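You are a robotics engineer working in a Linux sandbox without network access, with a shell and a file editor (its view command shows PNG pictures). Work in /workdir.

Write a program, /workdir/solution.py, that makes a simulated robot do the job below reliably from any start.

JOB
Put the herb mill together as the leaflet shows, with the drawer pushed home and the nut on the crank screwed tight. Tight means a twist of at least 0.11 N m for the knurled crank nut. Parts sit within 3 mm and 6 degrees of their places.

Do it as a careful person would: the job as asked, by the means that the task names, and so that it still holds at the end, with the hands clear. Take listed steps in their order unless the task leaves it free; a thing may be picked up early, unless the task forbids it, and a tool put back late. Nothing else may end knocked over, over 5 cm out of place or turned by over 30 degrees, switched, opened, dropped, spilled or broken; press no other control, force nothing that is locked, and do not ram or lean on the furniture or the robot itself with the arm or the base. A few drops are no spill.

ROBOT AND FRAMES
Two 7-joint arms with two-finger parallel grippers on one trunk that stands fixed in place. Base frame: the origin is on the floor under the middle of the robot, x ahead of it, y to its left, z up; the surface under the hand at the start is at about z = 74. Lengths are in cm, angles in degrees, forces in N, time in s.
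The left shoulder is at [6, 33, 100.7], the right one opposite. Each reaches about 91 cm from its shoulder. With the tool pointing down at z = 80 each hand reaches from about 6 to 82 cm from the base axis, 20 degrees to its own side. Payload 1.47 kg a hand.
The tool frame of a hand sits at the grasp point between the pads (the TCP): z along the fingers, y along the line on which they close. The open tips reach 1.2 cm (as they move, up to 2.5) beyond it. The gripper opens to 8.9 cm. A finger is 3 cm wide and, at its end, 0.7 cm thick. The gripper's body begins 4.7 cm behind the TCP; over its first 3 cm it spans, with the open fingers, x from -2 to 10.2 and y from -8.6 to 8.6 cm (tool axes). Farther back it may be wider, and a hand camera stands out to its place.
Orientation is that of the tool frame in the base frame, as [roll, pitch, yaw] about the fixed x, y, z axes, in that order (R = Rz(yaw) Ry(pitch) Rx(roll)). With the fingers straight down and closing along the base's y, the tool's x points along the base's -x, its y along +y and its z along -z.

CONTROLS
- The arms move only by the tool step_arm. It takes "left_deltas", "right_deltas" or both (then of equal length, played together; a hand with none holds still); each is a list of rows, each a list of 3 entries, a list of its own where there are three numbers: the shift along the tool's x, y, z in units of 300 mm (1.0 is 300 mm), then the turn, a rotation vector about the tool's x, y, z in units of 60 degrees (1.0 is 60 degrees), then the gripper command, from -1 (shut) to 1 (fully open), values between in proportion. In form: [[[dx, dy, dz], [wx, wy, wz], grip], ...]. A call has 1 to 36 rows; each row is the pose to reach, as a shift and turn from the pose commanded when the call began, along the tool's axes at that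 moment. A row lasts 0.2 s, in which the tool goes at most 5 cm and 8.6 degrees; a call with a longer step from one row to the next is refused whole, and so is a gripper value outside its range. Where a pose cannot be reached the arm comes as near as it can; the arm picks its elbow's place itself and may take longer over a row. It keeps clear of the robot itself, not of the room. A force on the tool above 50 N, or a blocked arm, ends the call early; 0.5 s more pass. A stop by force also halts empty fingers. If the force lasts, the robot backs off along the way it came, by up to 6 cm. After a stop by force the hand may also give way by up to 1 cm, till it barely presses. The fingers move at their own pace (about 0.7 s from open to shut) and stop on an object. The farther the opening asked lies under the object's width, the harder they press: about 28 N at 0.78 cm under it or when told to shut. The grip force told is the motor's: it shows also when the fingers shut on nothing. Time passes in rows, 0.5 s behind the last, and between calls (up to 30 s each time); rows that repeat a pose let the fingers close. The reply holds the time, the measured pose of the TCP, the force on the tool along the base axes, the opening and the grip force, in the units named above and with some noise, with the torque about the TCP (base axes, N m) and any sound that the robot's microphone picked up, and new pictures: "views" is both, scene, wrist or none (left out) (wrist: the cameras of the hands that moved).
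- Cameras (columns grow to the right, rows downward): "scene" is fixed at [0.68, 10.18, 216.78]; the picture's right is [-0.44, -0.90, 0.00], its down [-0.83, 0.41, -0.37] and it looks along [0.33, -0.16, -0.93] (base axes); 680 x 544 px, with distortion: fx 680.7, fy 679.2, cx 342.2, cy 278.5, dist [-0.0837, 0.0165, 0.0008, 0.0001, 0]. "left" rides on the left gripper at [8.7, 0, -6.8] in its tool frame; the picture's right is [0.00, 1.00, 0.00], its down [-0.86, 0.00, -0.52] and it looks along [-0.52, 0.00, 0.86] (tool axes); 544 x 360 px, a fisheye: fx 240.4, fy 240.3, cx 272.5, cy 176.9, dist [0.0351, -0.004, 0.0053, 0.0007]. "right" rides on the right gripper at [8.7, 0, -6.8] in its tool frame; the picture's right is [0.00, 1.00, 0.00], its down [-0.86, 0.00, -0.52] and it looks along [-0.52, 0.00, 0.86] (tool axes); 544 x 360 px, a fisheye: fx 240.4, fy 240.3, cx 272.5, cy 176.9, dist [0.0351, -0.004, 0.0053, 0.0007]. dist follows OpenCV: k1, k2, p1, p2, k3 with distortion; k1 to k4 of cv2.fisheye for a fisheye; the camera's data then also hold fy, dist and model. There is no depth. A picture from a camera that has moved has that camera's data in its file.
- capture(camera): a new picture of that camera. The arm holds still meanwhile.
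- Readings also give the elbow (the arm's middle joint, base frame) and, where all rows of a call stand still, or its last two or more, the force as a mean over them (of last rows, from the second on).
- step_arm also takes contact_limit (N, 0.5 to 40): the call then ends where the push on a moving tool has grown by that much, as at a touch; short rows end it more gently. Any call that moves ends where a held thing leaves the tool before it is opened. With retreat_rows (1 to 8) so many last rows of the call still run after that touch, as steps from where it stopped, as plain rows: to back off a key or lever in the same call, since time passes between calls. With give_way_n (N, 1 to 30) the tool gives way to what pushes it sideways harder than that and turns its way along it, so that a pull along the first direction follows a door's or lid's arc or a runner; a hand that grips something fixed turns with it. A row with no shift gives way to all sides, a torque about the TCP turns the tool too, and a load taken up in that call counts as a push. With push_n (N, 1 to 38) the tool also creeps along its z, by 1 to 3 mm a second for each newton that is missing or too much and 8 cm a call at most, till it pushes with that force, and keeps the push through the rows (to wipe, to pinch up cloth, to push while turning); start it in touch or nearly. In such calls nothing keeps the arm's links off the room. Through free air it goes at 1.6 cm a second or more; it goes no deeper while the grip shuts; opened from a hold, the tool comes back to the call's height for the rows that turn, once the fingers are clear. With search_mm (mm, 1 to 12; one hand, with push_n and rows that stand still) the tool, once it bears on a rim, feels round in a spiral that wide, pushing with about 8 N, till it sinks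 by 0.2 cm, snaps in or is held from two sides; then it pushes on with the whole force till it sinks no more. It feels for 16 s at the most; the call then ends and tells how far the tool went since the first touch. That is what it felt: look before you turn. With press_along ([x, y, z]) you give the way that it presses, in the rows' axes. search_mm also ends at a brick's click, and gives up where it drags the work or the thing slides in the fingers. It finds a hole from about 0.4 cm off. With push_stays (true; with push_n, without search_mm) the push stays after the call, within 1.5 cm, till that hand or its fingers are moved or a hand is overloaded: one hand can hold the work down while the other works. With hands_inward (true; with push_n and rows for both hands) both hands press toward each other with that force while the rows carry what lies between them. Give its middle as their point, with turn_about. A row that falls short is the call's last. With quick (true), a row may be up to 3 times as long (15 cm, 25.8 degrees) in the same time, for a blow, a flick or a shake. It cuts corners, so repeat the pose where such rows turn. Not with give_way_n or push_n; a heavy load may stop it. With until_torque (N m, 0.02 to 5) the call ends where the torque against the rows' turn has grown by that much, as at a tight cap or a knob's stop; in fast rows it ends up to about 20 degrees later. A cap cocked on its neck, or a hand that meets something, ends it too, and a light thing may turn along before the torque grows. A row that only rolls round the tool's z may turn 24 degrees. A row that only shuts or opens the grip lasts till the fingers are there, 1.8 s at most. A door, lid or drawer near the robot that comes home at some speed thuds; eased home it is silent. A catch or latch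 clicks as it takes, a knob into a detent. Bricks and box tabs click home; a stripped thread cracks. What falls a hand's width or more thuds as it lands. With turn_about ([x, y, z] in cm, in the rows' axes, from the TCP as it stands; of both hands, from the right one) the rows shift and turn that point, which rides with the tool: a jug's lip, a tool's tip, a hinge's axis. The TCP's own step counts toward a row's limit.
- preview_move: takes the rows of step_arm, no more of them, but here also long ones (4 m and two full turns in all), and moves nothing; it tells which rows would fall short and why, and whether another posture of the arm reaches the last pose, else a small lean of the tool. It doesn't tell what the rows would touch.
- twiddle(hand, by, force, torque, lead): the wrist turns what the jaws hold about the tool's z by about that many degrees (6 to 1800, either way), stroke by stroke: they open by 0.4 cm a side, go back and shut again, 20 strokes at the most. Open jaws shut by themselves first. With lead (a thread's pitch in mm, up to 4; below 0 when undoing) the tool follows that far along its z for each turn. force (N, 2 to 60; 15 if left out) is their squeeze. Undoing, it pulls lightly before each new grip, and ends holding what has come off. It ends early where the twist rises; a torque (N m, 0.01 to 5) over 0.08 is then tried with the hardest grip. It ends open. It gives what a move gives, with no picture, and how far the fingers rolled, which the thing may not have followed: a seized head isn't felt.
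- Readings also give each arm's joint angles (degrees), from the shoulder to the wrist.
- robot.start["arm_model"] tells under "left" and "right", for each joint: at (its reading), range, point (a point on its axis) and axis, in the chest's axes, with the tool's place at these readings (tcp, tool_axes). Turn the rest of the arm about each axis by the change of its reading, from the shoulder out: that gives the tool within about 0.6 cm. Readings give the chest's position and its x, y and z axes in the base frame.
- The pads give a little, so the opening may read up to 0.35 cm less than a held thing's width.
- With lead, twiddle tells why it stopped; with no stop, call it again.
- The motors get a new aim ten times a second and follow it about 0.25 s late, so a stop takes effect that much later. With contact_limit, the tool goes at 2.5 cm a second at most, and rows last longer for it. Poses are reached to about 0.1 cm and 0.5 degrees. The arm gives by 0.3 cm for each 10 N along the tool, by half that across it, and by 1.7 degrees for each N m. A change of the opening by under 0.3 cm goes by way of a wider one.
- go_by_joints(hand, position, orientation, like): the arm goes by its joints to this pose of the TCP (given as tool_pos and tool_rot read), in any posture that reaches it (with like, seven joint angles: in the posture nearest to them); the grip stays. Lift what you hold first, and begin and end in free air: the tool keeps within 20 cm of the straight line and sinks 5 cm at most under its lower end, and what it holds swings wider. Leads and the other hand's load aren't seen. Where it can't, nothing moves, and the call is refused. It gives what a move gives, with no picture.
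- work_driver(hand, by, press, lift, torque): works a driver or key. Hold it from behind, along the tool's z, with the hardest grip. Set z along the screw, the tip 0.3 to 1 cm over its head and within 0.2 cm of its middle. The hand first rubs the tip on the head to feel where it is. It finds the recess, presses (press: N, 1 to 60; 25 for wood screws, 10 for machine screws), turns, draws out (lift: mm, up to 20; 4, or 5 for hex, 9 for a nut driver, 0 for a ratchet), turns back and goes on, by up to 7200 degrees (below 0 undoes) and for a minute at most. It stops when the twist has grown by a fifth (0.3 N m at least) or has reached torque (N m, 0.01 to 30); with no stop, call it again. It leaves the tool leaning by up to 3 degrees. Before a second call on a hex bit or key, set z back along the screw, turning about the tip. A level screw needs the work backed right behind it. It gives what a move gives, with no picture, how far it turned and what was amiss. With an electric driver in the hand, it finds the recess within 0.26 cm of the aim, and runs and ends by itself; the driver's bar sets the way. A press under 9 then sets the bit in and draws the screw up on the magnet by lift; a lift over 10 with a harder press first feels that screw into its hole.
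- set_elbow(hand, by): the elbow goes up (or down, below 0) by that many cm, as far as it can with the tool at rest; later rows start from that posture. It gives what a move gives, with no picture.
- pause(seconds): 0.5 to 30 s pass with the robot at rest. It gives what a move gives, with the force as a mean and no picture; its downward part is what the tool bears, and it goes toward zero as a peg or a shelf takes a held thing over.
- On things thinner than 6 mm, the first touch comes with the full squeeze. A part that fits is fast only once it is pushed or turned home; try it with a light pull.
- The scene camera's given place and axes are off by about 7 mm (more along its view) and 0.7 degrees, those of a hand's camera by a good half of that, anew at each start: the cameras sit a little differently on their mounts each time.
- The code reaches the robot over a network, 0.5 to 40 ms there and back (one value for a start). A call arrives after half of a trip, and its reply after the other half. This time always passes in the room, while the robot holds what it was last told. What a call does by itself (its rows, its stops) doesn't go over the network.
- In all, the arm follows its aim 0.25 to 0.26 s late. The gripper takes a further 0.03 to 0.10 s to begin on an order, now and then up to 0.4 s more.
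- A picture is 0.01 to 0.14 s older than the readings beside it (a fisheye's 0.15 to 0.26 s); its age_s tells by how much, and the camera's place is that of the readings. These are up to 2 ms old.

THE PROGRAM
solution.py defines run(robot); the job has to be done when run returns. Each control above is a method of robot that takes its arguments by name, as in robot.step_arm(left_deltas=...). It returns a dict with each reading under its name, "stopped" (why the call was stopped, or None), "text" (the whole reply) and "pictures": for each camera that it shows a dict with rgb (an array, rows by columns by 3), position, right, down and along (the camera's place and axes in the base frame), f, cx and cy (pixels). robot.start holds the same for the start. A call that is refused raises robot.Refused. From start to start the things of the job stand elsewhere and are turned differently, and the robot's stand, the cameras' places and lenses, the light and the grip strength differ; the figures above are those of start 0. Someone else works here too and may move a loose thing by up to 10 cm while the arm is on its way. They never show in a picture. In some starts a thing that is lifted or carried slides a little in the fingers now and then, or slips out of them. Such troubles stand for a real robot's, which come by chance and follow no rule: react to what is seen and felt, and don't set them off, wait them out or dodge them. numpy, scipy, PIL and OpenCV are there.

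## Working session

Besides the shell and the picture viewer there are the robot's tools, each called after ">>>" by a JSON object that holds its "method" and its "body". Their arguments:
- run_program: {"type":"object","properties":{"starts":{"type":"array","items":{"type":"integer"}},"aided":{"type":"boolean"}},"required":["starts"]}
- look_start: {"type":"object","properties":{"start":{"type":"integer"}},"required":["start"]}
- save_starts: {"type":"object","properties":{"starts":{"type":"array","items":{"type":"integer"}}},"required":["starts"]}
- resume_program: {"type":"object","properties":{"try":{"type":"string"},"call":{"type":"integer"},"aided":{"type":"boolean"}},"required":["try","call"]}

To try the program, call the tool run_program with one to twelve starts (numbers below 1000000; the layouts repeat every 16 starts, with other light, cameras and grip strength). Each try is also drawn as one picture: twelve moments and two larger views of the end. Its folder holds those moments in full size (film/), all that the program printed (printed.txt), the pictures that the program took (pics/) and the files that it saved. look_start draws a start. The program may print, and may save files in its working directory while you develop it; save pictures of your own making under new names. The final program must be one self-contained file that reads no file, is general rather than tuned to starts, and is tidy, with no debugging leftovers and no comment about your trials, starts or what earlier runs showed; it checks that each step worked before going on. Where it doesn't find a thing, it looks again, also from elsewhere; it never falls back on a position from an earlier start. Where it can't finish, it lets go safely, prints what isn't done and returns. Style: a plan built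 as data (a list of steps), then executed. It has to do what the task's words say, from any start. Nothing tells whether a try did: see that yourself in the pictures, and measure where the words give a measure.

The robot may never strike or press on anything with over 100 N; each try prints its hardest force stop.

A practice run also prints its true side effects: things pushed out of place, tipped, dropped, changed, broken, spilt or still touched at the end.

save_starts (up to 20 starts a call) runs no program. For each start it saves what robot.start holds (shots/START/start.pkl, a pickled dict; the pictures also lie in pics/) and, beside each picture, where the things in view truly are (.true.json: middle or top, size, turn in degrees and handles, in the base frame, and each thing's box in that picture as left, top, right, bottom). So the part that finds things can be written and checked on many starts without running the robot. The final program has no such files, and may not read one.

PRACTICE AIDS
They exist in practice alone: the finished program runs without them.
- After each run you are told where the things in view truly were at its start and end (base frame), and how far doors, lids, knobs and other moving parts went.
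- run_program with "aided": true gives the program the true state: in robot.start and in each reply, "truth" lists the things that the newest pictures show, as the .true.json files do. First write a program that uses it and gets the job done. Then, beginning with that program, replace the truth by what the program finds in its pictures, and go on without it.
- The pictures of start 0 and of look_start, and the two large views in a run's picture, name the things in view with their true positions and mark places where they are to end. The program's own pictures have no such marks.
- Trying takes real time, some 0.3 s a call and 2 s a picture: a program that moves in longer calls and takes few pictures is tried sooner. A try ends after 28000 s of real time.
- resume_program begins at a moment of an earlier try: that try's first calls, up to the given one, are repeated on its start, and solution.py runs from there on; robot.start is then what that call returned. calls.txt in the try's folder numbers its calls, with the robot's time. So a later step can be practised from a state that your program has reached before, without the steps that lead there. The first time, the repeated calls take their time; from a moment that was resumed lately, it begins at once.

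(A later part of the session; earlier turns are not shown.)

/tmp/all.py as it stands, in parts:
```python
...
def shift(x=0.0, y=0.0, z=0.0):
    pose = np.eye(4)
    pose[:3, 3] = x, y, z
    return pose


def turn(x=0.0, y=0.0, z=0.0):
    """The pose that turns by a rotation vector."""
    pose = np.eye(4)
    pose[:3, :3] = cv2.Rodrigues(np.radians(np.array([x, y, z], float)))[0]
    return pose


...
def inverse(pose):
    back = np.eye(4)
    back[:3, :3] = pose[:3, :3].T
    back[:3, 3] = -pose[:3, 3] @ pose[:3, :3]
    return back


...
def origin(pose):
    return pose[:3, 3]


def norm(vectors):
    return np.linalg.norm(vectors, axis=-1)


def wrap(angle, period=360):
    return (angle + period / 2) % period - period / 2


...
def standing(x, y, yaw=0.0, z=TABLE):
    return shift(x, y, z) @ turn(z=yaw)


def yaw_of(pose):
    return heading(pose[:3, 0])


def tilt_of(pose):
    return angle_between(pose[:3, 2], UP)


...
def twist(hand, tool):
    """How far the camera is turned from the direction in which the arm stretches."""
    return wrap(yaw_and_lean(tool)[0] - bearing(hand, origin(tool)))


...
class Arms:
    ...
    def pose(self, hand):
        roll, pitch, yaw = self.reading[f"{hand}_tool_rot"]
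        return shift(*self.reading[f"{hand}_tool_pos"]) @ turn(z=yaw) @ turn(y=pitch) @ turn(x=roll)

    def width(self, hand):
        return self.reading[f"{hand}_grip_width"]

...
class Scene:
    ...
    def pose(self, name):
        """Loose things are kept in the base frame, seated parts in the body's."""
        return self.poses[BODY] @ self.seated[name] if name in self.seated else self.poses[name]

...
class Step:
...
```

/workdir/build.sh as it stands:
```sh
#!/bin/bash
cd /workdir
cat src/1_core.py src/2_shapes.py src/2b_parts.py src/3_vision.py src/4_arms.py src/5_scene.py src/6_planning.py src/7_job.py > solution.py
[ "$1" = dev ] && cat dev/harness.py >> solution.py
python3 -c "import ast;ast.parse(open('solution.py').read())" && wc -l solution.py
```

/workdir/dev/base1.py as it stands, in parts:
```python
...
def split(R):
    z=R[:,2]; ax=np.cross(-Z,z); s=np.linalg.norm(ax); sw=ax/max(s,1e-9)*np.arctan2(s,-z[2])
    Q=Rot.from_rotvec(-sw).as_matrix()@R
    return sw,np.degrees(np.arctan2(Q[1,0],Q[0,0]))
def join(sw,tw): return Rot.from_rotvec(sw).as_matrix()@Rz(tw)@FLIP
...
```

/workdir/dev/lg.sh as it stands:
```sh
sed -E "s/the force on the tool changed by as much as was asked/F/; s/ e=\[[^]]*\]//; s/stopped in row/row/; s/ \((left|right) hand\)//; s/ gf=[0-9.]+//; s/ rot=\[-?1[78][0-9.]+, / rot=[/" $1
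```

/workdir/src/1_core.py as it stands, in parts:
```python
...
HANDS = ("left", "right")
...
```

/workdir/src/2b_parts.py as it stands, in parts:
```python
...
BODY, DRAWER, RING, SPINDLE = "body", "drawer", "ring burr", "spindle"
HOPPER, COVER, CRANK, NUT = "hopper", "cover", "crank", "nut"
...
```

```bash
cd /workdir && df -h /workdir | tail -1 && cat > dev/harness.py <<'E'


# ======== DEV HARNESS
import pickle as _pk, time as _tm, builtins as _bi, traceback as _tb, sys as _sys
np.set_printoptions(precision=2, suppress=True, linewidth=200)
def _ctx():
    f = _sys._getframe(); n = []
    while f:
        if hasattr(Job, f.f_code.co_name) and f.f_code.co_name not in ('__init__', 'travel', 'bring'): n.append(f.f_code.co_name)
        f = f.f_back
    return '/'.join(n[::-1][-3:])
class Rec:
    def __init__(s, r):
        s.r = r; s.Refused = r.Refused; s.start = r.start; s.log = [('start', {}, r.start)]; s.truth = {}; s.t = 0; s.t0 = _tm.time(); s.note(r.start); s.meas = []
    def note(s, rep):
        for x in rep.get('truth') or []: s.truth[x['name']] = x
        s.t = rep.get('time', s.t)
    def __getattr__(s, n):
        def f(**k):
            rep = getattr(s.r, n)(**k); s.note(rep); rep['tag'] = _ctx(); s.log.append((n, k, rep))
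            if n != 'capture':
                extra = [l.split('; the commanded')[0][:150] for l in rep['text'].split('\n') if not l.startswith(('left_', 'right_', 'chest', 'time', 'pictures')) and 'so far' not in l and l.strip()]
                o = {a: b for a, b in k.items() if 'deltas' not in a and a not in ('position', 'orientation', 'like')}
                hs = [h for h in HANDS if h + '_deltas' in k or k.get('hand') == h]
                if o or extra or any(norm(rep[h + '_ft_force']) > 4 for h in HANDS):
                    print('     ', n[:4], rep['tag'], o, *[f"{h[0]} {np.array(rep[h + '_tool_pos'])} F{rep[h + '_ft_force']} w{rep[h + '_grip_width']}" for h in hs], extra)
            return rep
        return f
    def save(s):
        _pk.dump(s.log, open('rec.pkl', 'wb')); _pk.dump(s.meas, open('meas.pkl', 'wb'))
REC = None
def print(*a):
    with open('log.txt', 'a') as f: _bi.print(f"[{REC.t:4.0f} #{len(REC.log)-1}]", *a, file=f)
    if len(a) == 1: _bi.print(f"[{REC.t:.0f}]", *a)
TRUE = {BODY: 'herb mill body', DRAWER: 'powder drawer', RING: 'ring burr', SPINDLE: 'burr spindle', HOPPER: 'brass hopper', COVER: 'hopper cover', CRANK: 'mill crank', NUT: 'knurled crank nut'}
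PERIOD = {BODY: 360, DRAWER: 360, RING: 180, SPINDLE: 90, HOPPER: 1e-3, COVER: 1e-3, CRANK: 360, NUT: 1e-3}
def true_pose(name):
    t = REC.truth.get(TRUE[name])
    if t is None: return None
    return standing(*t['centre'][:2], t['yaw'], t['foot_top_z'][0]) @ shift(x=-3.7 * (name == CRANK))
def _err(name, pose):
    T = true_pose(name)
    if T is None or pose is None: return ''
    return f"err {np.r_[origin(pose) - origin(T), wrap(yaw_of(pose) - yaw_of(T), PERIOD[name])]} truetilt {REC.truth[TRUE[name]]['tilt']}"
def _spy(cls, name, after=None, before=None):
    f = getattr(cls, name)
    def g(*a, **k):
        if before: before(*a, **k)
        r = f(*a, **k)
        if after: after(r, *a, **k)
        return r
    setattr(cls, name, g)
def _measure(r, s, name, views, pose, slack, *a, **k):
    who = _sys._getframe(2).f_code.co_name
    if who in ('find_part', '<lambda>'): return
    REC.meas.append((len(REC.log) - 1, who, name, pose, slack, r, dict(s.poses), dict(s.seated), dict(views[0].mounts), s.stand))
    print('   measure', who, name, f'{r[1]:.2f}', origin(r[0]), f'yaw {yaw_of(r[0]):.1f} tilt {tilt_of(r[0]):.1f} moved', origin(r[0]) - origin(pose), _err(name, r[0]))
_spy(Scene, 'measure', _measure)
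_spy(Scene, 'find_part', lambda r, s, name, *a: print('   found', name, f'{r[0]:.2f}', '' if r[1] is None else f'{origin(r[1])} tilt {tilt_of(r[1]):.0f}', _err(name, r[1])))
_spy(Job, 'study_body', lambda r, s, *a: print('   body', origin(s.scene.pose(BODY)), round(yaw_of(s.scene.pose(BODY)), 1), _err(BODY, s.scene.pose(BODY))))
_spy(Job, 'pick', lambda r, s, name, goals, fitting: print('  PICK', name, fitting, r and f'{s.held.hand} lean {tilt_of(turn(x=180) @ s.held.tool):.0f} twist {twist(s.held.hand, s.arms.aim[s.held.hand]):.0f} w {s.arms.width(s.held.hand)} goal {origin(s.held.goal)} {s.arms.reading[s.held.hand + "_joint angles"]}', _err(name, s.arms.pose(s.held.hand) @ inverse(s.held.tool)) if r else ''))
_spy(Job, 'insert', lambda r, s, seat, *a, **k: print('  INSERTED', s.held.name, origin(inverse(seat) @ s.arms.pose(s.held.hand) @ inverse(s.held.tool))))
_spy(Job, 'draw_body', None, lambda s, site, hand, *a: print('  DRAW', hand, origin(s.scene.pose(BODY)), '->', origin(site)))
for _n in ('survey', 'recover', 'slide_drawer_in', 'push_drawer_home', 'mount', 'start_nut', 'tighten_nut', 'turn_crank', 'inspect', 'set_aside'):
    _spy(Job, _n, None, lambda s, *a, _n=_n: print(' STEP', _n, a[0] if a else '', f'real {_tm.time() - REC.t0:.0f}'))
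PLAN = [Step(p.task, getattr(Job, p.skill.__name__), p.arguments) for p in PLAN]
_run = run
def run(robot):
    global REC
    REC = Rec(robot)
    try: _run(REC)
    except Exception: print(_tb.format_exc()); raise
    finally: print('end', ''); REC.save()
E
./build.sh dev
```

```text
/dev/vda        252G  2.5G   79G   3% /
1803 solution.py
```

>>> {"method": "run_program", "body": {"starts": [8,3,0,12], "aided": true}}

```text
start 8: the program ran to its end; ended at 826 s after 424 calls; force stops 0; side effects: none; picture: runs/015_start8/film.png
truly, at the start (base frame, cm): herb mill body middle [42.6, 10.3, 78.8], turned -112.0 degrees; powder drawer middle [63.7, 49.7, 77.0], turned -88.0 degrees; ring burr middle [59.8, 17.5, 75.1], turned -35.0 degrees; burr spindle middle [68.8, 34.4, 81.4], turned -88.0 degrees; brass hopper middle [66.1, 5.7, 76.8], turned -76.0 degrees; hopper cover middle [56.6, -26.5, 76.0], turned -46.0 degrees; mill crank middle [41.2, -10.4, 75.9], turned -119.0 degrees; knurled crank nut middle [74.0, -6.9, 74.9], turned -76.0 degrees; crank board middle [59.1, -16.8, 74.5], turned -90.0 degrees; burr board middle [64.0, 42.2, 75.5], turned -88.0 degrees
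truly, at the end (base frame, cm): herb mill body middle [42.6, 10.3, 78.8], turned -112.0 degrees; powder drawer middle [40.4, 11.1, 78.4], turned -112.0 degrees; ring burr middle [42.7, 10.3, 84.1], turned -112.0 degrees; brass hopper middle [42.7, 10.3, 87.0], turned -97.0 degrees; hopper cover middle [42.6, 10.3, 90.4], turned 21.0 degrees; mill crank middle [41.4, 6.8, 93.6], turned -108.0 degrees; knurled crank nut middle [42.6, 10.3, 93.6], turned 176.0 degrees; burr board middle [64.0, 42.2, 75.5], turned -88.0 degrees
[620] check the finished mill: the hopper is not in its place
[659] check the finished mill: the hopper is not in its place
[701] check the finished mill: the hopper is not in its place
[740] check the finished mill: the hopper is not in its place
[782] check the finished mill: the hopper is not in its place
[826] The herb mill is put together.

start 3: the program ran to its end; ended at 666 s after 350 calls; force stops 0; side effects: none; picture: runs/015_start3/film.png
truly, at the start (base frame, cm): herb mill body middle [58.5, -1.3, 78.8], turned -86.0 degrees; powder drawer middle [67.6, 30.7, 77.0], turned -72.0 degrees; ring burr middle [44.2, 8.5, 75.1], turned -7.0 degrees; burr spindle middle [67.8, 19.7, 81.4], turned -102.0 degrees; brass hopper middle [45.6, -3.6, 76.8], turned 35.0 degrees; hopper cover middle [53.4, -38.9, 76.0], turned -113.0 degrees; mill crank middle [72.7, 3.1, 75.9], turned 97.0 degrees; knurled crank nut middle [51.1, -14.1, 74.9], turned -33.0 degrees; crank board middle [59.4, -32.6, 74.5], turned -96.0 degrees; burr board middle [65.1, 28.5, 75.5], turned -102.0 degrees
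truly, at the end (base frame, cm): herb mill body middle [58.5, -1.3, 78.8], turned -86.0 degrees; powder drawer middle [56.2, -1.5, 78.4], turned -86.0 degrees; brass hopper middle [58.6, -1.3, 87.0], turned 87.0 degrees; hopper cover middle [58.5, -1.3, 90.4], turned -64.0 degrees; mill crank middle [59.0, -5.0, 93.6], turned -82.0 degrees; knurled crank nut middle [58.5, -1.3, 93.6], turned -55.0 degrees; crank board middle [59.4, -32.6, 74.5], turned -96.0 degrees
[237] set the spindle through the ring: the spindle is not in its seat
[666] The herb mill is put together.

start 0: the program ran to its end; ended at 597 s after 249 calls; force stops 0; side effects: none; picture: runs/015_start0/film.png
truly, at the start (base frame, cm): herb mill body middle [58.1, -1.8, 78.8], turned 71.0 degrees; powder drawer middle [62.0, 29.5, 77.0], turned -90.0 degrees; ring burr middle [36.7, 8.2, 75.1], turned -85.0 degrees; burr spindle middle [66.6, 14.0, 81.4], turned -90.0 degrees; brass hopper middle [57.2, -15.6, 76.8], turned -14.0 degrees; hopper cover middle [45.7, -18.0, 75.2], turned 97.0 degrees; mill crank middle [40.4, -39.0, 75.9], turned 28.0 degrees; knurled crank nut middle [57.2, -32.8, 75.7], turned 138.0 degrees; burr board middle [62.1, 22.0, 75.5], turned -90.0 degrees; crank board middle [61.1, -35.2, 74.5], turned -87.0 degrees
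truly, at the end (base frame, cm): herb mill body middle [49.7, 0.2, 78.8], turned 69.0 degrees; powder drawer middle [51.8, -0.7, 78.4], turned 69.0 degrees; ring burr middle [49.7, 0.1, 84.1], turned 69.0 degrees; burr spindle middle [49.7, 0.2, 87.5], turned -111.0 degrees; brass hopper middle [57.2, -15.6, 76.8], turned -14.0 degrees; hopper cover middle [45.7, -18.0, 75.2], turned 97.0 degrees; mill crank middle [40.4, -39.0, 75.9], turned 28.0 degrees; knurled crank nut middle [57.2, -32.8, 75.7], turned 138.0 degrees; crank board middle [61.1, -35.2, 74.5], turned -87.0 degrees
[206] slide the drawer into the body: the drawer is no longer where it was
[360] set the spindle through the ring: the spindle is not in its seat
[401] set the spindle through the ring: a move ended early: stopped in row 13 (left hand): the arm was blocked (forearm on something outside); the commanded pose is now the measured one
[402] set the spindle through the ring: a move ended early: stopped in row 2 (left hand): the arm was blocked (forearm on something outside); the commanded pose is now the measured one
[404] set the spindle through the ring: a move ended early: stopped in row 5 (left hand): the arm was blocked (forearm on something outside); the commanded pose is now the measured one
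[468] set the spindle through the ring: not found: spindle
[559] set the spindle through the ring: not found: spindle
[559] Not done: set the spindle through the ring; put the hopper on; put the cover on; put the crank on the square; start the nut on its thread; screw the nut tight; turn the crank to the side; check the finished mill

start 12: the program ran to its end; ended at 681 s after 379 calls; force stops 0; side effects: none; picture: runs/015_start12/film.png
truly, at the start (base frame, cm): herb mill body middle [45.0, -0.4, 78.8], turned -58.0 degrees; powder drawer middle [61.0, 34.2, 77.0], turned -155.0 degrees; ring burr middle [75.3, 12.8, 75.1], turned 1.0 degrees; burr spindle middle [63.3, 18.3, 81.4], turned -90.0 degrees; brass hopper middle [41.2, -16.1, 76.8], turned -106.0 degrees; hopper cover middle [66.8, -50.8, 75.2], turned -153.0 degrees; mill crank middle [64.9, -19.9, 76.7], turned 167.0 degrees; knurled crank nut middle [74.1, -40.4, 75.7], turned -44.0 degrees; burr board middle [58.8, 26.4, 75.5], turned -90.0 degrees; crank board middle [66.0, -31.2, 74.5], turned -93.0 degrees
truly, at the end (base frame, cm): herb mill body middle [45.0, -0.4, 78.8], turned -58.0 degrees; powder drawer middle [43.1, -1.7, 78.4], turned -58.0 degrees; ring burr middle [45.1, -0.4, 84.1], turned -58.0 degrees; brass hopper middle [45.0, -0.4, 87.0], turned -74.0 degrees; hopper cover middle [45.0, -0.5, 90.4], turned -74.0 degrees; mill crank middle [47.2, -3.4, 93.6], turned -54.0 degrees; knurled crank nut middle [45.0, -0.4, 93.6], turned 145.0 degrees; burr board middle [58.8, 26.4, 75.5], turned -90.0 degrees
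[233] set the spindle through the ring: the spindle is not in its seat
[681] The herb mill is put together.
```

```bash
cd /workdir; cut -c1-230 runs/015_start12/log.txt | sed 's/the force on the tool changed by as much as was asked/FORCE/; s/stopped in row/row/' | head -150
```

```text
[   0 #0]  STEP survey  real 0
[   6 #1]       step survey/park {} l [ 32.97  41.96 103.96] F[0.4, -0.1, 0.1] w8.89 ["left joints allow a turn about the tool's z of: [250.0, -280.0]"]
[  13 #2]       step survey/park {} r [ 32.99 -42.02 103.94] F[0.3, -0.7, 0.3] w8.86 ["right joints allow a turn about the tool's z of: [280.0, -250.0]"]
[  15 #3]       step survey/tour {} l [ 44.1   41.83 100.81] F[0.0, 0.0, -0.2] w8.89 r [ 44.03 -42.   100.74] F[0.6, -0.1, 0.0] w8.86 ["left joints allow a turn about the tool's z of: [210.0, -240.0]", "right joints allow a turn a
[  18 #6]       step survey/tour {} l [64.29 42.   97.78] F[-0.6, 0.7, -0.1] w8.89 r [ 64.2  -42.    97.72] F[0.2, -0.5, -0.3] w8.86 ["left joints allow a turn about the tool's z of: [150.0, -200.0]", "right joints allow a turn ab
[  22 #9]       step survey/tour {} l [64.2  15.12 98.  ] F[-0.1, 0.3, 0.1] w8.89 r [ 64.09 -15.06  97.61] F[0.1, -0.1, 0.0] w8.86 ["left joints allow a turn about the tool's z of: [210.0, -190.0]", "right joints allow a turn abou
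[  25 #12]       step survey/tour {} l [ 44.18  15.09 100.62] F[0.7, -0.1, 0.0] w8.89 r [ 44.23 -15.14 100.84] F[0.3, 0.1, 0.3] w8.86 ["left joints allow a turn about the tool's z of: [250.0, -190.0]", "right joints allow a turn a
[  35 #15]       step study_body/look/park {} r [ 33.04 -41.99 103.86] F[-0.2, -0.3, 0.2] w8.86 ["right joints allow a turn about the tool's z of: [280.0, -150.0]"]
[  39 #16]       go_b study_body/look/park {'hand': 'right'} r [ 32.98 -41.98 104.  ] F[0.1, 0.3, -0.7] w8.86 []
[  42 #17]       step survey/study_body/look {} l [46.2   2.04 92.  ] F[-1.0, 0.3, 0.2] w8.89 ["left joints allow a turn about the tool's z of: [260.0, -90.0]"]
[  46 #19]       step survey/study_body/look {} l [42.97  1.25 92.07] F[-0.2, -0.6, 0.4] w8.89 ["left joints allow a turn about the tool's z of: [180.0, -180.0]"]
[  50 #21]       step survey/study_body/look {} l [42.61 -2.12 91.99] F[0.8, 0.6, 0.2] w8.89 ["left joints allow a turn about the tool's z of: [90.0, -260.0]"]
[  55 #23]       step study_body/look/park {} l [ 33.07  41.89 103.96] F[-0.1, -0.7, -0.6] w8.89 ["left joints allow a turn about the tool's z of: [250.0, -280.0]"]
[  60 #24]       step survey/study_body/look {} r [42.61  1.14 92.13] F[0.1, 1.0, -0.4] w8.86 ["right joints allow a turn about the tool's z of: [250.0, -90.0]"]
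[  64 #26]       step survey/study_body/look {} r [42.78 -2.14 92.24] F[-0.6, -0.4, 0.1] w8.86 ["right joints allow a turn about the tool's z of: [220.0, -180.0]"]
[  68 #28]       step survey/study_body/look {} r [45.97 -3.05 92.2 ] F[0.7, -0.3, -0.8] w8.86 ["right joints allow a turn about the tool's z of: [90.0, -260.0]"]
[  76 #30]       step study_body/find_mouth/look {} r [30.55 -9.66 92.53] F[0.0, -0.1, 0.1] w8.86 ["right joints allow a turn about the tool's z of: [220.0, -220.0]"]
[  76 #31]    body [44.98 -0.44 74.  ] -57.7 err [-0.02 -0.04 -0.    0.33] truetilt 0
[  76 #31]    found spindle 0.76 [63.26 18.36 75.  ] tilt 0 err [-0.04  0.06  0.   -0.77] truetilt 0
[  76 #31]    found drawer 0.84 [61.03 34.27 74.8 ] tilt 0 err [ 0.03  0.07 -0.   -0.18] truetilt 0
[  76 #31]    found hopper 0.80 [ 41.26 -16.05  74.  ] tilt 0 err [ 0.06  0.05 -0.    0.  ] truetilt 0
[  76 #31]    found cover 0.79 [ 66.92 -50.85  74.  ] tilt 0 err [ 0.12 -0.05  0.    0.  ] truetilt 0
[  76 #31]    found crank 0.78 [ 68.65 -20.67  74.8 ] tilt 0 err [0.14 0.07 0.   0.32] truetilt 0
[  76 #31]    found ring burr 0.82 [75.37 12.79 74.  ] tilt 0 err [ 0.07 -0.01  0.    1.24] truetilt 0
[  76 #31]    found nut 0.85 [ 74.19 -40.39  74.8 ] tilt 0 err [ 0.09  0.01  0.   -0.  ] truetilt 0
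[  76 #31]  STEP slide_drawer_in  real 177
[ 107 #32]       step glance/look/park {} r [ 33.02 -42.05 104.02] F[0.5, 1.0, -0.2] w8.86 ["right joints allow a turn about the tool's z of: [280.0, -250.0]"]
[ 110 #33]       step fetch/glance/look {} l [58.64 34.13 92.12] F[-0.6, 0.6, -0.6] w8.89 ["left joints allow a turn about the tool's z of: [170.0, -170.0]"]
[ 110 #34]    measure update drawer 0.82 [61.   34.27 74.8 ] yaw -155.2 tilt 0.0 moved [-0.03  0.   -0.  ] err [ 0.    0.07 -0.   -0.22] truetilt 0
[ 110 #34]    measure <genexpr> spindle 0.80 [63.27 18.29 75.09] yaw 87.9 tilt 0.9 moved [ 0.01 -0.07  0.09] err [-0.03 -0.01  0.09 -2.14] truetilt 0
[ 110 #34]    measure <genexpr> ring burr 0.88 [75.44 12.61 73.81] yaw 1.2 tilt 0.6 moved [ 0.08 -0.18 -0.19] err [ 0.14 -0.19 -0.19  0.22] truetilt 0
[ 114 #35]       step slide_drawer_in/fetch/pick {} l [60.53 35.42 83.44] F[-0.1, -0.8, -0.4] w8.01 ["left joints allow a turn about the tool's z of: [140.0, -280.0]"]
[ 114 #36]    measure update drawer 0.71 [60.99 34.28 74.8 ] yaw -155.2 tilt 0.0 moved [-0.01  0.01 -0.  ] err [-0.01  0.08 -0.   -0.18] truetilt 0
[ 116 #37]       step slide_drawer_in/fetch/pick {} l [60.53 35.47 82.49] F[0.6, 0.5, 0.0] w8.01 ["left joints allow a turn about the tool's z of: [140.0, -280.0]"]
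[ 118 #38]       step slide_drawer_in/fetch/pick {'contact_limit': 5} l [60.41 35.3  78.42] F[-0.6, 0.1, -0.9] w8.01 ["left joints allow a turn about the tool's z of: [140.0, -280.0]"]
[ 118 #39]       step slide_drawer_in/fetch/pick {} l [60.44 35.3  78.46] F[0.0, -0.4, -0.7] w8.01 ["left joints allow a turn about the tool's z of: [140.0, -280.0]"]
[ 119 #40]       step slide_drawer_in/fetch/pick {} l [60.5  35.39 78.49] F[0.4, -0.1, -0.1] w8.01 ["left joints allow a turn about the tool's z of: [140.0, -280.0]"]
[ 120 #41]       step slide_drawer_in/fetch/pick {} l [60.49 35.39 78.49] F[0.4, 0.5, 0.7] w5.59 ["left joints allow a turn about the tool's z of: [140.0, -280.0]"]
[ 120 #41]   PICK drawer True left lean 0 twist -68 w 5.59 goal [43.05 -1.67 76.2 ] [-4.6, 28.5, 2.2, 110.5, -1.7, 40.9, -66.4] err [ 0.    0.1   0.02 -0.1 ] truetilt 0
[ 126 #42]       step slide_drawer_in/present {} l [33.08 -7.92 79.91] F[0.7, 0.5, -0.6] w5.59 ["left joints allow a turn about the tool's z of: [310.0, -80.0]"]
[ 126 #43]    measure check_in_hand drawer 0.69 [34.09 -7.32 76.22] yaw -58.0 tilt 0.2 moved [-0.01 -0.03 -0.02] err [-0.11 -0.12  0.02 -0.04] truetilt 0
[ 126 #43]    measure check_in_hand drawer 0.43 [34.03 -7.24 75.8 ] yaw -57.4 tilt 0.6 moved [-0.07  0.05  0.06] err [-0.17 -0.04 -0.4   0.6 ] truetilt 0
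[ 126 #43]    measure present body 0.68 [45.04 -0.44 74.  ] yaw -57.9 tilt 0.0 moved [ 0.06  0.   -0.  ] err [ 0.04 -0.04 -0.    0.14] truetilt 0
[ 127 #44]       step slide_drawer_in/insert {} l [34.38 -7.14 80.03] F[0.2, -0.3, -0.5] w5.59 ["left joints allow a turn about the tool's z of: [300.0, -90.0]"]
[ 128 #45]       step slide_drawer_in/insert {} l [34.34 -7.12 79.92] F[0.1, -0.6, -0.8] w5.59 ["left joints allow a turn about the tool's z of: [300.0, -90.0]"]
[ 130 #46]       step slide_drawer_in/insert {'contact_limit': 3} l [35.58 -6.35 79.9 ] F[-0.5, 0.1, -0.5] w5.59 ["left joints allow a turn about the tool's z of: [300.0, -90.0]"]
[ 130 #46]   INSERTED drawer [-0.    0.71 -0.05]
[ 133 #47]       step slide_drawer_in {'give_way_n': 1.5, 'contact_limit': 10} l [38.79 -4.32 79.92] F[-0.4, 0.2, -0.5] w5.59 ["left joints allow a turn about the tool's z of: [300.0, -90.0]"]
[ 134 #48]       step slide_drawer_in/release {} l [38.79 -4.32 79.92] F[-0.5, 0.1, -0.7] w7.2 ["left joints allow a turn about the tool's z of: [300.0, -90.0]"]
[ 135 #49]       step slide_drawer_in/release {} l [38.72 -4.35 85.03] F[-0.2, 0.3, -0.5] w7.2 ["left joints allow a turn about the tool's z of: [290.0, -90.0]"]
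[ 135 #49]  STEP push_drawer_home  real 254
[ 142 #50]       step push_drawer_home {} l [32.8  -8.19 84.8 ] F[-1.2, 0.8, -0.5] w0.0 ["left joints allow a turn about the tool's z of: [120.0, -260.0]"]
[ 144 #51]       step push_drawer_home {'contact_limit': 4} l [32.87 -8.17 79.92] F[0.8, -0.7, 0.2] w0.0 ["left joints allow a turn about the tool's z of: [120.0, -270.0]"]
[ 149 #52]       step push_drawer_home {'contact_limit': 8} l [36.65 -5.77 79.86] F[-1.2, -1.0, 0.4] w0.0 ["left joints allow a turn about the tool's z of: [120.0, -270.0]", 'row 19 (left hand): the force on the tool ch
[ 150 #53]       step push_drawer_home {} l [35.39 -6.57 79.93] F[-0.3, 0.3, 0.0] w0.0 ["left joints allow a turn about the tool's z of: [120.0, -270.0]"]
[ 151 #54]       step push_drawer_home {} l [35.43 -6.52 86.87] F[-0.5, -0.3, 0.5] w0.0 ["left joints allow a turn about the tool's z of: [120.0, -260.0]"]
[ 155 #55]       step push_drawer_home/look {} l [35.35 -3.18 89.2 ] F[-0.1, -0.2, 0.4] w8.88 ["left joints allow a turn about the tool's z of: [170.0, -220.0]"]
[ 155 #56]    measure push_drawer_home drawer 0.74 [43.05 -1.66 76.15] yaw -57.8 tilt 0.2 moved [ 0.03  0.05 -0.05] err [-0.05  0.04 -0.05  0.21] truetilt 0
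[ 155 #56]  STEP mount ring burr real 283
[ 160 #57]       step fetch/glance/look {} l [71.8  13.94 90.  ] F[0.5, -0.2, -0.1] w8.88 ["left joints allow a turn about the tool's z of: [210.0, -210.0]"]
[ 160 #58]    measure update ring burr 0.89 [75.34 12.76 74.  ] yaw 1.0 tilt 0.0 moved [-0.03 -0.03 -0.  ] err [ 0.04 -0.04  0.   -0.03] truetilt 0
[ 160 #58]   PICK ring burr True False 
[ 160 #58]  STEP set_aside ring burr real 290
[ 164 #59]       step fetch/set_aside/pick {} l [74.98 12.92 82.45] F[0.1, -0.5, 0.4] w7.0 ["left joints allow a turn about the tool's z of: [200.0, -180.0]"]
[ 164 #60]    measure update ring burr 0.64 [75.36 12.78 74.  ] yaw 1.0 tilt 0.0 moved [0.02 0.02 0.  ] err [ 0.06 -0.02  0.    0.04] truetilt 0
[ 166 #61]       step fetch/set_aside/pick {} l [75.02 12.92 81.41] F[0.2, -0.3, -0.2] w7.0 ["left joints allow a turn about the tool's z of: [200.0, -180.0]"]
[ 168 #62]       step fetch/set_aside/pick {'contact_limit': 5} l [75.04 13.06 77.43] F[0.6, -0.1, 0.6] w7.0 ["left joints allow a turn about the tool's z of: [200.0, -180.0]"]
[ 169 #63]       step fetch/set_aside/pick {} l [75.02 13.07 77.39] F[-0.1, -0.3, -0.3] w7.0 ["left joints allow a turn about the tool's z of: [200.0, -180.0]"]
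[ 169 #64]       step fetch/set_aside/pick {} l [75.04 12.92 77.25] F[0.2, 0.9, -0.7] w7.0 ["left joints allow a turn about the tool's z of: [200.0, -180.0]"]
[ 170 #65]       step fetch/set_aside/pick {} l [75.07 12.8  77.26] F[-0.8, -1.0, -0.2] w7.0 ["left joints allow a turn about the tool's z of: [200.0, -180.0]"]
[ 171 #66]       step fetch/set_aside/pick {} l [75.11 12.9  77.27] F[0.3, -0.2, 0.3] w7.0 ["left joints allow a turn about the tool's z of: [200.0, -180.0]"]
[ 172 #67]       step fetch/set_aside/pick {} l [75.06 12.92 77.27] F[-0.2, -0.5, 0.4] w4.59 ["left joints allow a turn about the tool's z of: [200.0, -180.0]"]
[ 172 #67]   PICK ring burr False left lean 8 twist 2 w 4.59 goal [55.5  48.75 74.  ] [2.8, 60.7, 23.8, 62.3, -26.1, 53.5, 14.4] err [ 0.09 -0.05  0.04  0.33] truetilt 0
[ 177 #68]       step fetch/set_aside/put_down {} l [55.05 48.72 79.43] F[-0.4, 0.3, -1.2] w4.59 ["left joints allow a turn about the tool's z of: [210.0, -220.0]"]
[ 179 #69]       step fetch/set_aside/put_down {'contact_limit': 3} l [55.14 48.58 77.26] F[1.6, -0.6, -0.8] w4.59 ["left joints allow a turn about the tool's z of: [220.0, -220.0]", 'row 10 (left hand): the force on th
[ 180 #70]       step set_aside/put_down/release {} l [55.14 48.58 77.26] F[0.2, -0.4, -0.6] w6.11 ["left joints allow a turn about the tool's z of: [220.0, -220.0]"]
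[ 182 #71]       step set_aside/put_down/release {} l [55.05 48.56 82.36] F[0.4, -0.6, -0.3] w6.11 ["left joints allow a turn about the tool's z of: [210.0, -180.0]"]
[ 184 #72]       step fetch/glance/look {} l [53.25 48.04 90.19] F[0.2, -0.6, -0.3] w8.88 ["left joints allow a turn about the tool's z of: [170.0, -180.0]"]
[ 184 #73]    measure update ring burr 0.86 [55.36 48.66 74.  ] yaw 30.1 tilt 0.0 moved [-0.14 -0.09 -0.  ] err [-0.04  0.06 -0.    0.15] truetilt 0
[ 187 #74]       step mount/fetch/pick {} l [55.28 48.57 82.19] F[-1.7, -0.1, -0.2] w7.01 ["left joints allow a turn about the tool's z of: [210.0, -180.0]"]
[ 187 #75]    measure update ring burr 0.74 [55.33 48.57 74.  ] yaw 30.7 tilt 0.0 moved [-0.03 -0.09 -0.  ] err [-0.07 -0.03 -0.    0.73] truetilt 0
[ 188 #76]       step mount/fetch/pick {} l [55.3  48.55 81.14] F[-0.3, -0.7, 0.2] w7.01 ["left joints allow a turn about the tool's z of: [210.0, -180.0]"]
[ 190 #77]       step mount/fetch/pick {'contact_limit': 5} l [55.18 48.53 77.25] F[0.9, -0.3, 0.6] w7.01 ["left joints allow a turn about the tool's z of: [210.0, -210.0]"]
[ 191 #78]       step mount/fetch/pick {} l [55.17 48.52 77.27] F[0.5, 0.3, 0.0] w7.01 ["left joints allow a turn about the tool's z of: [210.0, -210.0]"]
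[ 192 #79]       step mount/fetch/pick {} l [55.34 48.56 77.15] F[0.3, -1.0, -0.6] w7.01 ["left joints allow a turn about the tool's z of: [210.0, -210.0]"]
[ 192 #80]       step mount/fetch/pick {} l [55.25 48.6  77.28] F[-0.1, -0.5, 0.4] w7.01 ["left joints allow a turn about the tool's z of: [210.0, -210.0]"]
[ 193 #81]       step mount/fetch/pick {} l [55.35 48.57 77.27] F[1.0, 0.2, -0.8] w7.01 ["left joints allow a turn about the tool's z of: [210.0, -210.0]"]
[ 195 #82]       step mount/fetch/pick {} l [55.34 48.55 77.27] F[-0.1, -0.6, -0.2] w4.63 ["left joints allow a turn about the tool's z of: [210.0, -210.0]"]
[ 195 #82]   PICK ring burr True left lean 0 twist -2 w 4.63 goal [45.04 -0.44 83.  ] [-40.2, 27.9, 23.4, 117.3, -17.4, 37.9, 10.3] err [-0.05  0.05  0.02  0.8 ] truetilt 0
[ 200 #83]       step mount/present {} l [45.15 -0.54 88.74] F[-0.3, -0.5, -0.8] w4.63 ["left joints allow a turn about the tool's z of: [180.0, -200.0]"]
[ 200 #84]    measure check_in_hand ring burr 0.64 [45.16 -0.61 85.55] yaw -58.0 tilt 1.4 moved [-0.   -0.06  0.06] err [-0.04 -0.01  0.15 -0.03] truetilt 0
[ 200 #84]    measure check_in_hand ring burr 0.49 [45.06 -0.17 84.88] yaw -57.2 tilt 0.5 moved [-0.11  0.38 -0.12] err [-0.14  0.43 -0.52  0.8 ] truetilt 0
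[ 200 #84]    measure present body 0.74 [44.97 -0.47 74.  ] yaw -57.8 tilt 0.0 moved [-0.07 -0.03  0.  ] err [-0.03 -0.07 -0.    0.19] truetilt 0
[ 201 #85]       step mount/insert {} l [45.1  -0.54 87.19] F[-0.4, -0.1, -0.6] w4.63 ["left joints allow a turn about the tool's z of: [180.0, -200.0]"]
[ 202 #86]       step mount/insert {} l [45.03 -0.45 87.17] F[0.1, -0.4, -0.9] w4.63 ["left joints allow a turn about the tool's z of: [180.0, -200.0]"]
[ 203 #87]       step mount/insert {} l [45.03 -0.46 87.17] F[0.3, 0.0, -1.8] w4.63 ["left joints allow a turn about the tool's z of: [180.0, -200.0]"]
[ 204 #88]       step mount/insert {} l [45.03 -0.46 87.17] F[-0.1, 0.1, -0.6] w4.63 ["left joints allow a turn about the tool's z of: [180.0, -200.0]"]
[ 205 #89]       step mount/insert {'contact_limit': 3} l [45.05 -0.47 86.31] F[0.4, -0.2, -1.9] w4.63 ["left joints allow a turn about the tool's z of: [180.0, -200.0]", 'row 6 (left hand): the force on the tool change
[ 205 #89]   INSERTED ring burr [0.04 0.06 0.12]
[ 206 #90]       step mount/release {} l [45.06 -0.48 86.33] F[-0.1, 0.2, -0.2] w6.13 ["left joints allow a turn about the tool's z of: [180.0, -200.0]"]
[ 208 #91]       step mount/release {} l [44.92 -0.41 97.03] F[0.9, 0.3, -0.8] w6.13 ["left joints allow a turn about the tool's z of: [180.0, -200.0]"]
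[ 208 #92]    measure check_seat ring burr 0.84 [45.03 -0.42 82.95] yaw -57.6 tilt 2.9 moved [-0.02  0.05 -0.05] err [-0.07  0.08 -0.05  0.42] truetilt 0
[ 208 #92]  STEP mount spindle real 376
[ 212 #93]       step fetch/glance/look {} l [59.78 19.14 96.28] F[-0.3, -0.2, 0.2] w8.88 ["left joints allow a turn about the tool's z of: [170.0, -170.0]"]
[ 212 #94]    measure update spindle 0.64 [63.27 18.35 75.  ] yaw 90.4 tilt 0.0 moved [ 0.01 -0.01 -0.  ] err [-0.03  0.05  0.    0.41] truetilt 0
[ 216 #95]       step mount/fetch/pick {} l [63.2  18.39 90.97] F[0.6, 0.0, 0.9] w4.06 ["left joints allow a turn about the tool's z of: [210.0, -170.0]"]
[ 216 #96]    measure update spindle 0.74 [63.29 18.38 75.  ] yaw 89.2 tilt 0.0 moved [ 0.02  0.03 -0.  ] err [-0.01  0.08  0.   -0.77] truetilt 0
[ 217 #97]       step mount/fetch/pick {} l [63.15 18.42 90.01] F[-0.1, -0.4, -0.2] w4.06 ["left joints allow a turn about the tool's z of: [210.0, -170.0]"]
[ 219 #98]       step mount/fetch/pick {'contact_limit': 5} l [63.22 18.41 85.94] F[0.7, 0.9, 0.0] w4.06 ["left joints allow a turn about the tool's z of: [210.0, -180.0]"]
[ 220 #99]       step mount/fetch/pick {} l [63.22 18.42 85.96] F[-0.6, -0.1, 1.7] w4.06 ["left joints allow a turn about the tool's z of: [210.0, -180.0]"]
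[ 220 #100]       step mount/fetch/pick {} l [63.22 18.42 85.96] F[-0.2, 0.0, 0.3] w4.06 ["left joints allow a turn about the tool's z of: [210.0, -180.0]"]
[ 221 #101]       step mount/fetch/pick {} l [63.31 18.35 86.07] F[0.6, 0.3, 1.1] w4.06 ["left joints allow a turn about the tool's z of: [210.0, -180.0]"]
[ 222 #102]       step mount/fetch/pick {} l [63.31 18.36 86.06] F[0.4, -0.8, 0.0] w4.06 ["left joints allow a turn about the tool's z of: [210.0, -180.0]"]
[ 223 #103]       step mount/fetch/pick {} l [63.31 18.35 86.07] F[0.0, -0.6, 0.6] w1.21 ["left joints allow a turn about the tool's z of: [210.0, -180.0]"]
[ 223 #103]   PICK spindle True left lean 0 twist -1 w 1.21 goal [44.97 -0.47 81.  ] [-16.2, 35.3, 38.2, 94.1, -24.7, 59.4, 14.3] err [ 0.   -0.01  0.04  0.6 ] truetilt 0
[ 227 #104]       step mount/present {} l [44.97 -0.62 96.1 ] F[-0.2, -0.5, -1.4] w1.21 ["left joints allow a turn about the tool's z of: [180.0, -200.0]"]
[ 227 #105]    measure check_in_hand spindle 0.73 [44.91 -0.61 85.05] yaw 32.2 tilt 0.4 moved [-0.02  0.   -0.02] err [ 0.01 -0.01  0.05  0.18] truetilt 1
[ 227 #105]    measure check_in_hand spindle 0.63 [44.89 -0.45 85.18] yaw 32.3 tilt 4.3 moved [-0.04  0.16  0.6 ] err [-0.01  0.15  0.18  0.25] truetilt 1
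[ 227 #105]    measure present body 0.78 [44.95 -0.54 74.  ] yaw -57.8 tilt 0.0 moved [-0.02 -0.07 -0.  ] err [-0.05 -0.14 -0.    0.22] truetilt 0
[ 228 #106]       step mount/insert {} l [44.98 -0.72 94.59] F[0.6, 1.0, -2.1] w1.21 ["left joints allow a turn about the tool's z of: [180.0, -200.0]"]
[ 231 #107]       step mount/insert {'contact_limit': 3} l [45.05 -0.66 92.09] F[0.2, -0.1, -0.1] w1.21 ["left joints allow a turn about the tool's z of: [180.0, -200.0]", 'row 13 (left hand): the force on the tool chan
[ 231 #107]   INSERTED spindle [0.04 0.   0.04]
[ 232 #108]       step mount/release {} l [45.05 -0.66 92.09] F[-0.2, 0.3, -0.6] w2.79 ["left joints allow a turn about the tool's z of: [180.0, -200.0]"]
[ 233 #109]       step mount/release {} l [45.09 -0.61 97.16] F[0.1, 0.1, 0.4] w2.79 ["left joints allow a turn about the tool's z of: [180.0, -200.0]"]
[ 233 #110]    measure check_seat spindle 0.72 [45.03 -0.41 81.31] yaw 33.4 tilt 1.1 moved [0.05 0.1  0.31] err [0.03 0.09 0.31 1.37] truetilt 0
[ 233 #110] set the spindle through the ring: the spindle is not in its seat
[ 233 #110]  STEP recover  real 418
[ 233 #110]  STEP survey  real 418
[ 238 #111]       step recover/survey/park {} l [ 32.91  42.14 103.85] F[0.6, -0.3, -0.4] w2.79 ["left joints allow a turn about the tool's z of: [250.0, -280.0]"]
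[ 241 #112]       step recover/survey/tour {} l [ 44.18  42.06 100.65] F[-1.1, 0.5, 0.5] w8.89 r [ 44.15 -42.02 100.82] F[-0.1, 0.4, 0.6] w8.86 ["left joints allow a turn about the tool's z of: [210.0, -240.0]", "right joints allo
[ 244 #115]       step recover/survey/tour {} l [64.02 41.98 97.48] F[-0.1, 0.1, 0.2] w8.89 r [ 64.07 -41.98  97.72] F[0.5, 0.6, 0.7] w8.86 ["left joints allow a turn about the tool's z of: [210.0, -190.0]", "right joints allow a 
[ 248 #118]       step recover/survey/tour {} l [64.17 15.01 97.72] F[0.1, 0.1, 0.1] w8.89 r [ 64.14 -14.8   97.82] F[0.2, 0.2, 1.4] w8.86 ["left joints allow a turn about the tool's z of: [240.0, -140.0]", "right joints allow a t
[ 251 #121]       step recover/survey/tour {} l [ 44.23  14.98 100.63] F[0.2, -0.8, -0.3] w8.89 r [ 44.11 -15.05 100.83] F[0.5, -0.1, -0.6] w8.86 ["left joints allow a turn about the tool's z of: [240.0, -190.0]", "right joints al
[ 251 #123]    found spindle 0.68 [45.03 -0.25 81.2 ] tilt 2 err [0.03 0.25 0.2  2.18] truetilt 0
[ 251 #123]    found hopper 0.78 [ 41.26 -16.07  74.  ] tilt 0 err [ 0.06  0.03 -0.    0.  ] truetilt 0
[ 251 #123]    found cover 0.80 [ 66.9  -50.83  74.  ] tilt 0 err [ 0.1  -0.03  0.   -0.  ] truetilt 0
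[ 251 #123]    found crank 0.78 [ 68.63 -20.69  74.8 ] tilt 0 err [0.13 0.04 0.   0.23] truetilt 0
[ 251 #123]    found nut 0.87 [ 74.21 -40.42  74.8 ] tilt 0 err [ 0.11 -0.02  0.   -0.  ] truetilt 0
[ 251 #123]  STEP mount spindle real 474
[ 272 #124]       step glance/look/park {} l [ 32.84  41.85 103.76] F[-0.8, -0.7, -0.3] w8.89 ["left joints allow a turn about the tool's z of: [250.0, -280.0]"]
[ 275 #125]       step fetch/glance/look {} r [ 41.93  -2.8  102.63] F[0.9, 0.1, -0.3] w8.86 ["right joints allow a turn about the tool's z of: [220.0, -220.0]"]
[ 275 #126]    measure update spindle 0.62 [45.06 -0.54 80.74] yaw 34.3 tilt 0.3 moved [ 0.03 -0.29 -0.46] err [ 0.06 -0.04 -0.26  2.32] truetilt 0
[ 275 #126]    measure <genexpr> body 0.82 [44.88 -0.28 74.2 ] yaw -57.8 tilt 1.7 moved [-0.07  0.25  0.2 ] err [-0.12  0.12  0.2   0.23] truetilt 0
[ 279 #127]       step mount/fetch/pick {} r [44.82 -0.87 96.86] F[0.4, -0.4, 0.0] w4.03 ["right joints allow a turn about the tool's z of: [170.0, -170.0]"]
[ 279 #128]    measure update spindle 0.65 [44.89 -0.49 81.  ] yaw 30.5 tilt 0.4 moved [-0.17  0.04  0.26] err [-0.11  0.01  0.   -1.53] truetilt 0
[ 280 #129]       step mount/fetch/pick {} r [44.65 -0.79 96.12] F[0.1, 0.2, 0.1] w4.03 ["right joints allow a turn about the tool's z of: [170.0, -170.0]"]
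[ 282 #130]       step mount/fetch/pick {'contact_limit': 5} r [44.58 -0.8  92.15] F[-0.5, 0.0, -0.1] w4.03 ["right joints allow a turn about the tool's z of: [210.0, -180.0]"]
[ 283 #131]       step mount/fetch/pick {} r [44.58 -0.8  92.19] F[0.1, 0.7, 0.3] w4.03 ["right joints allow a turn about the tool's z of: [210.0, -180.0]"]
[ 283 #132]       step mount/fetch/pick {} r [44.75 -0.84 92.03] F[0.2, -0.2, -0.4] w4.03 ["right joints allow a turn about the tool's z of: [180.0, -170.0]"]
[ 284 #133]       step mount/fetch/pick {} r [44.74 -0.84 92.05] F[-0.4, -0.1, 0.2] w4.03 ["right joints allow a turn about the tool's z of: [210.0, -170.0]"]
```

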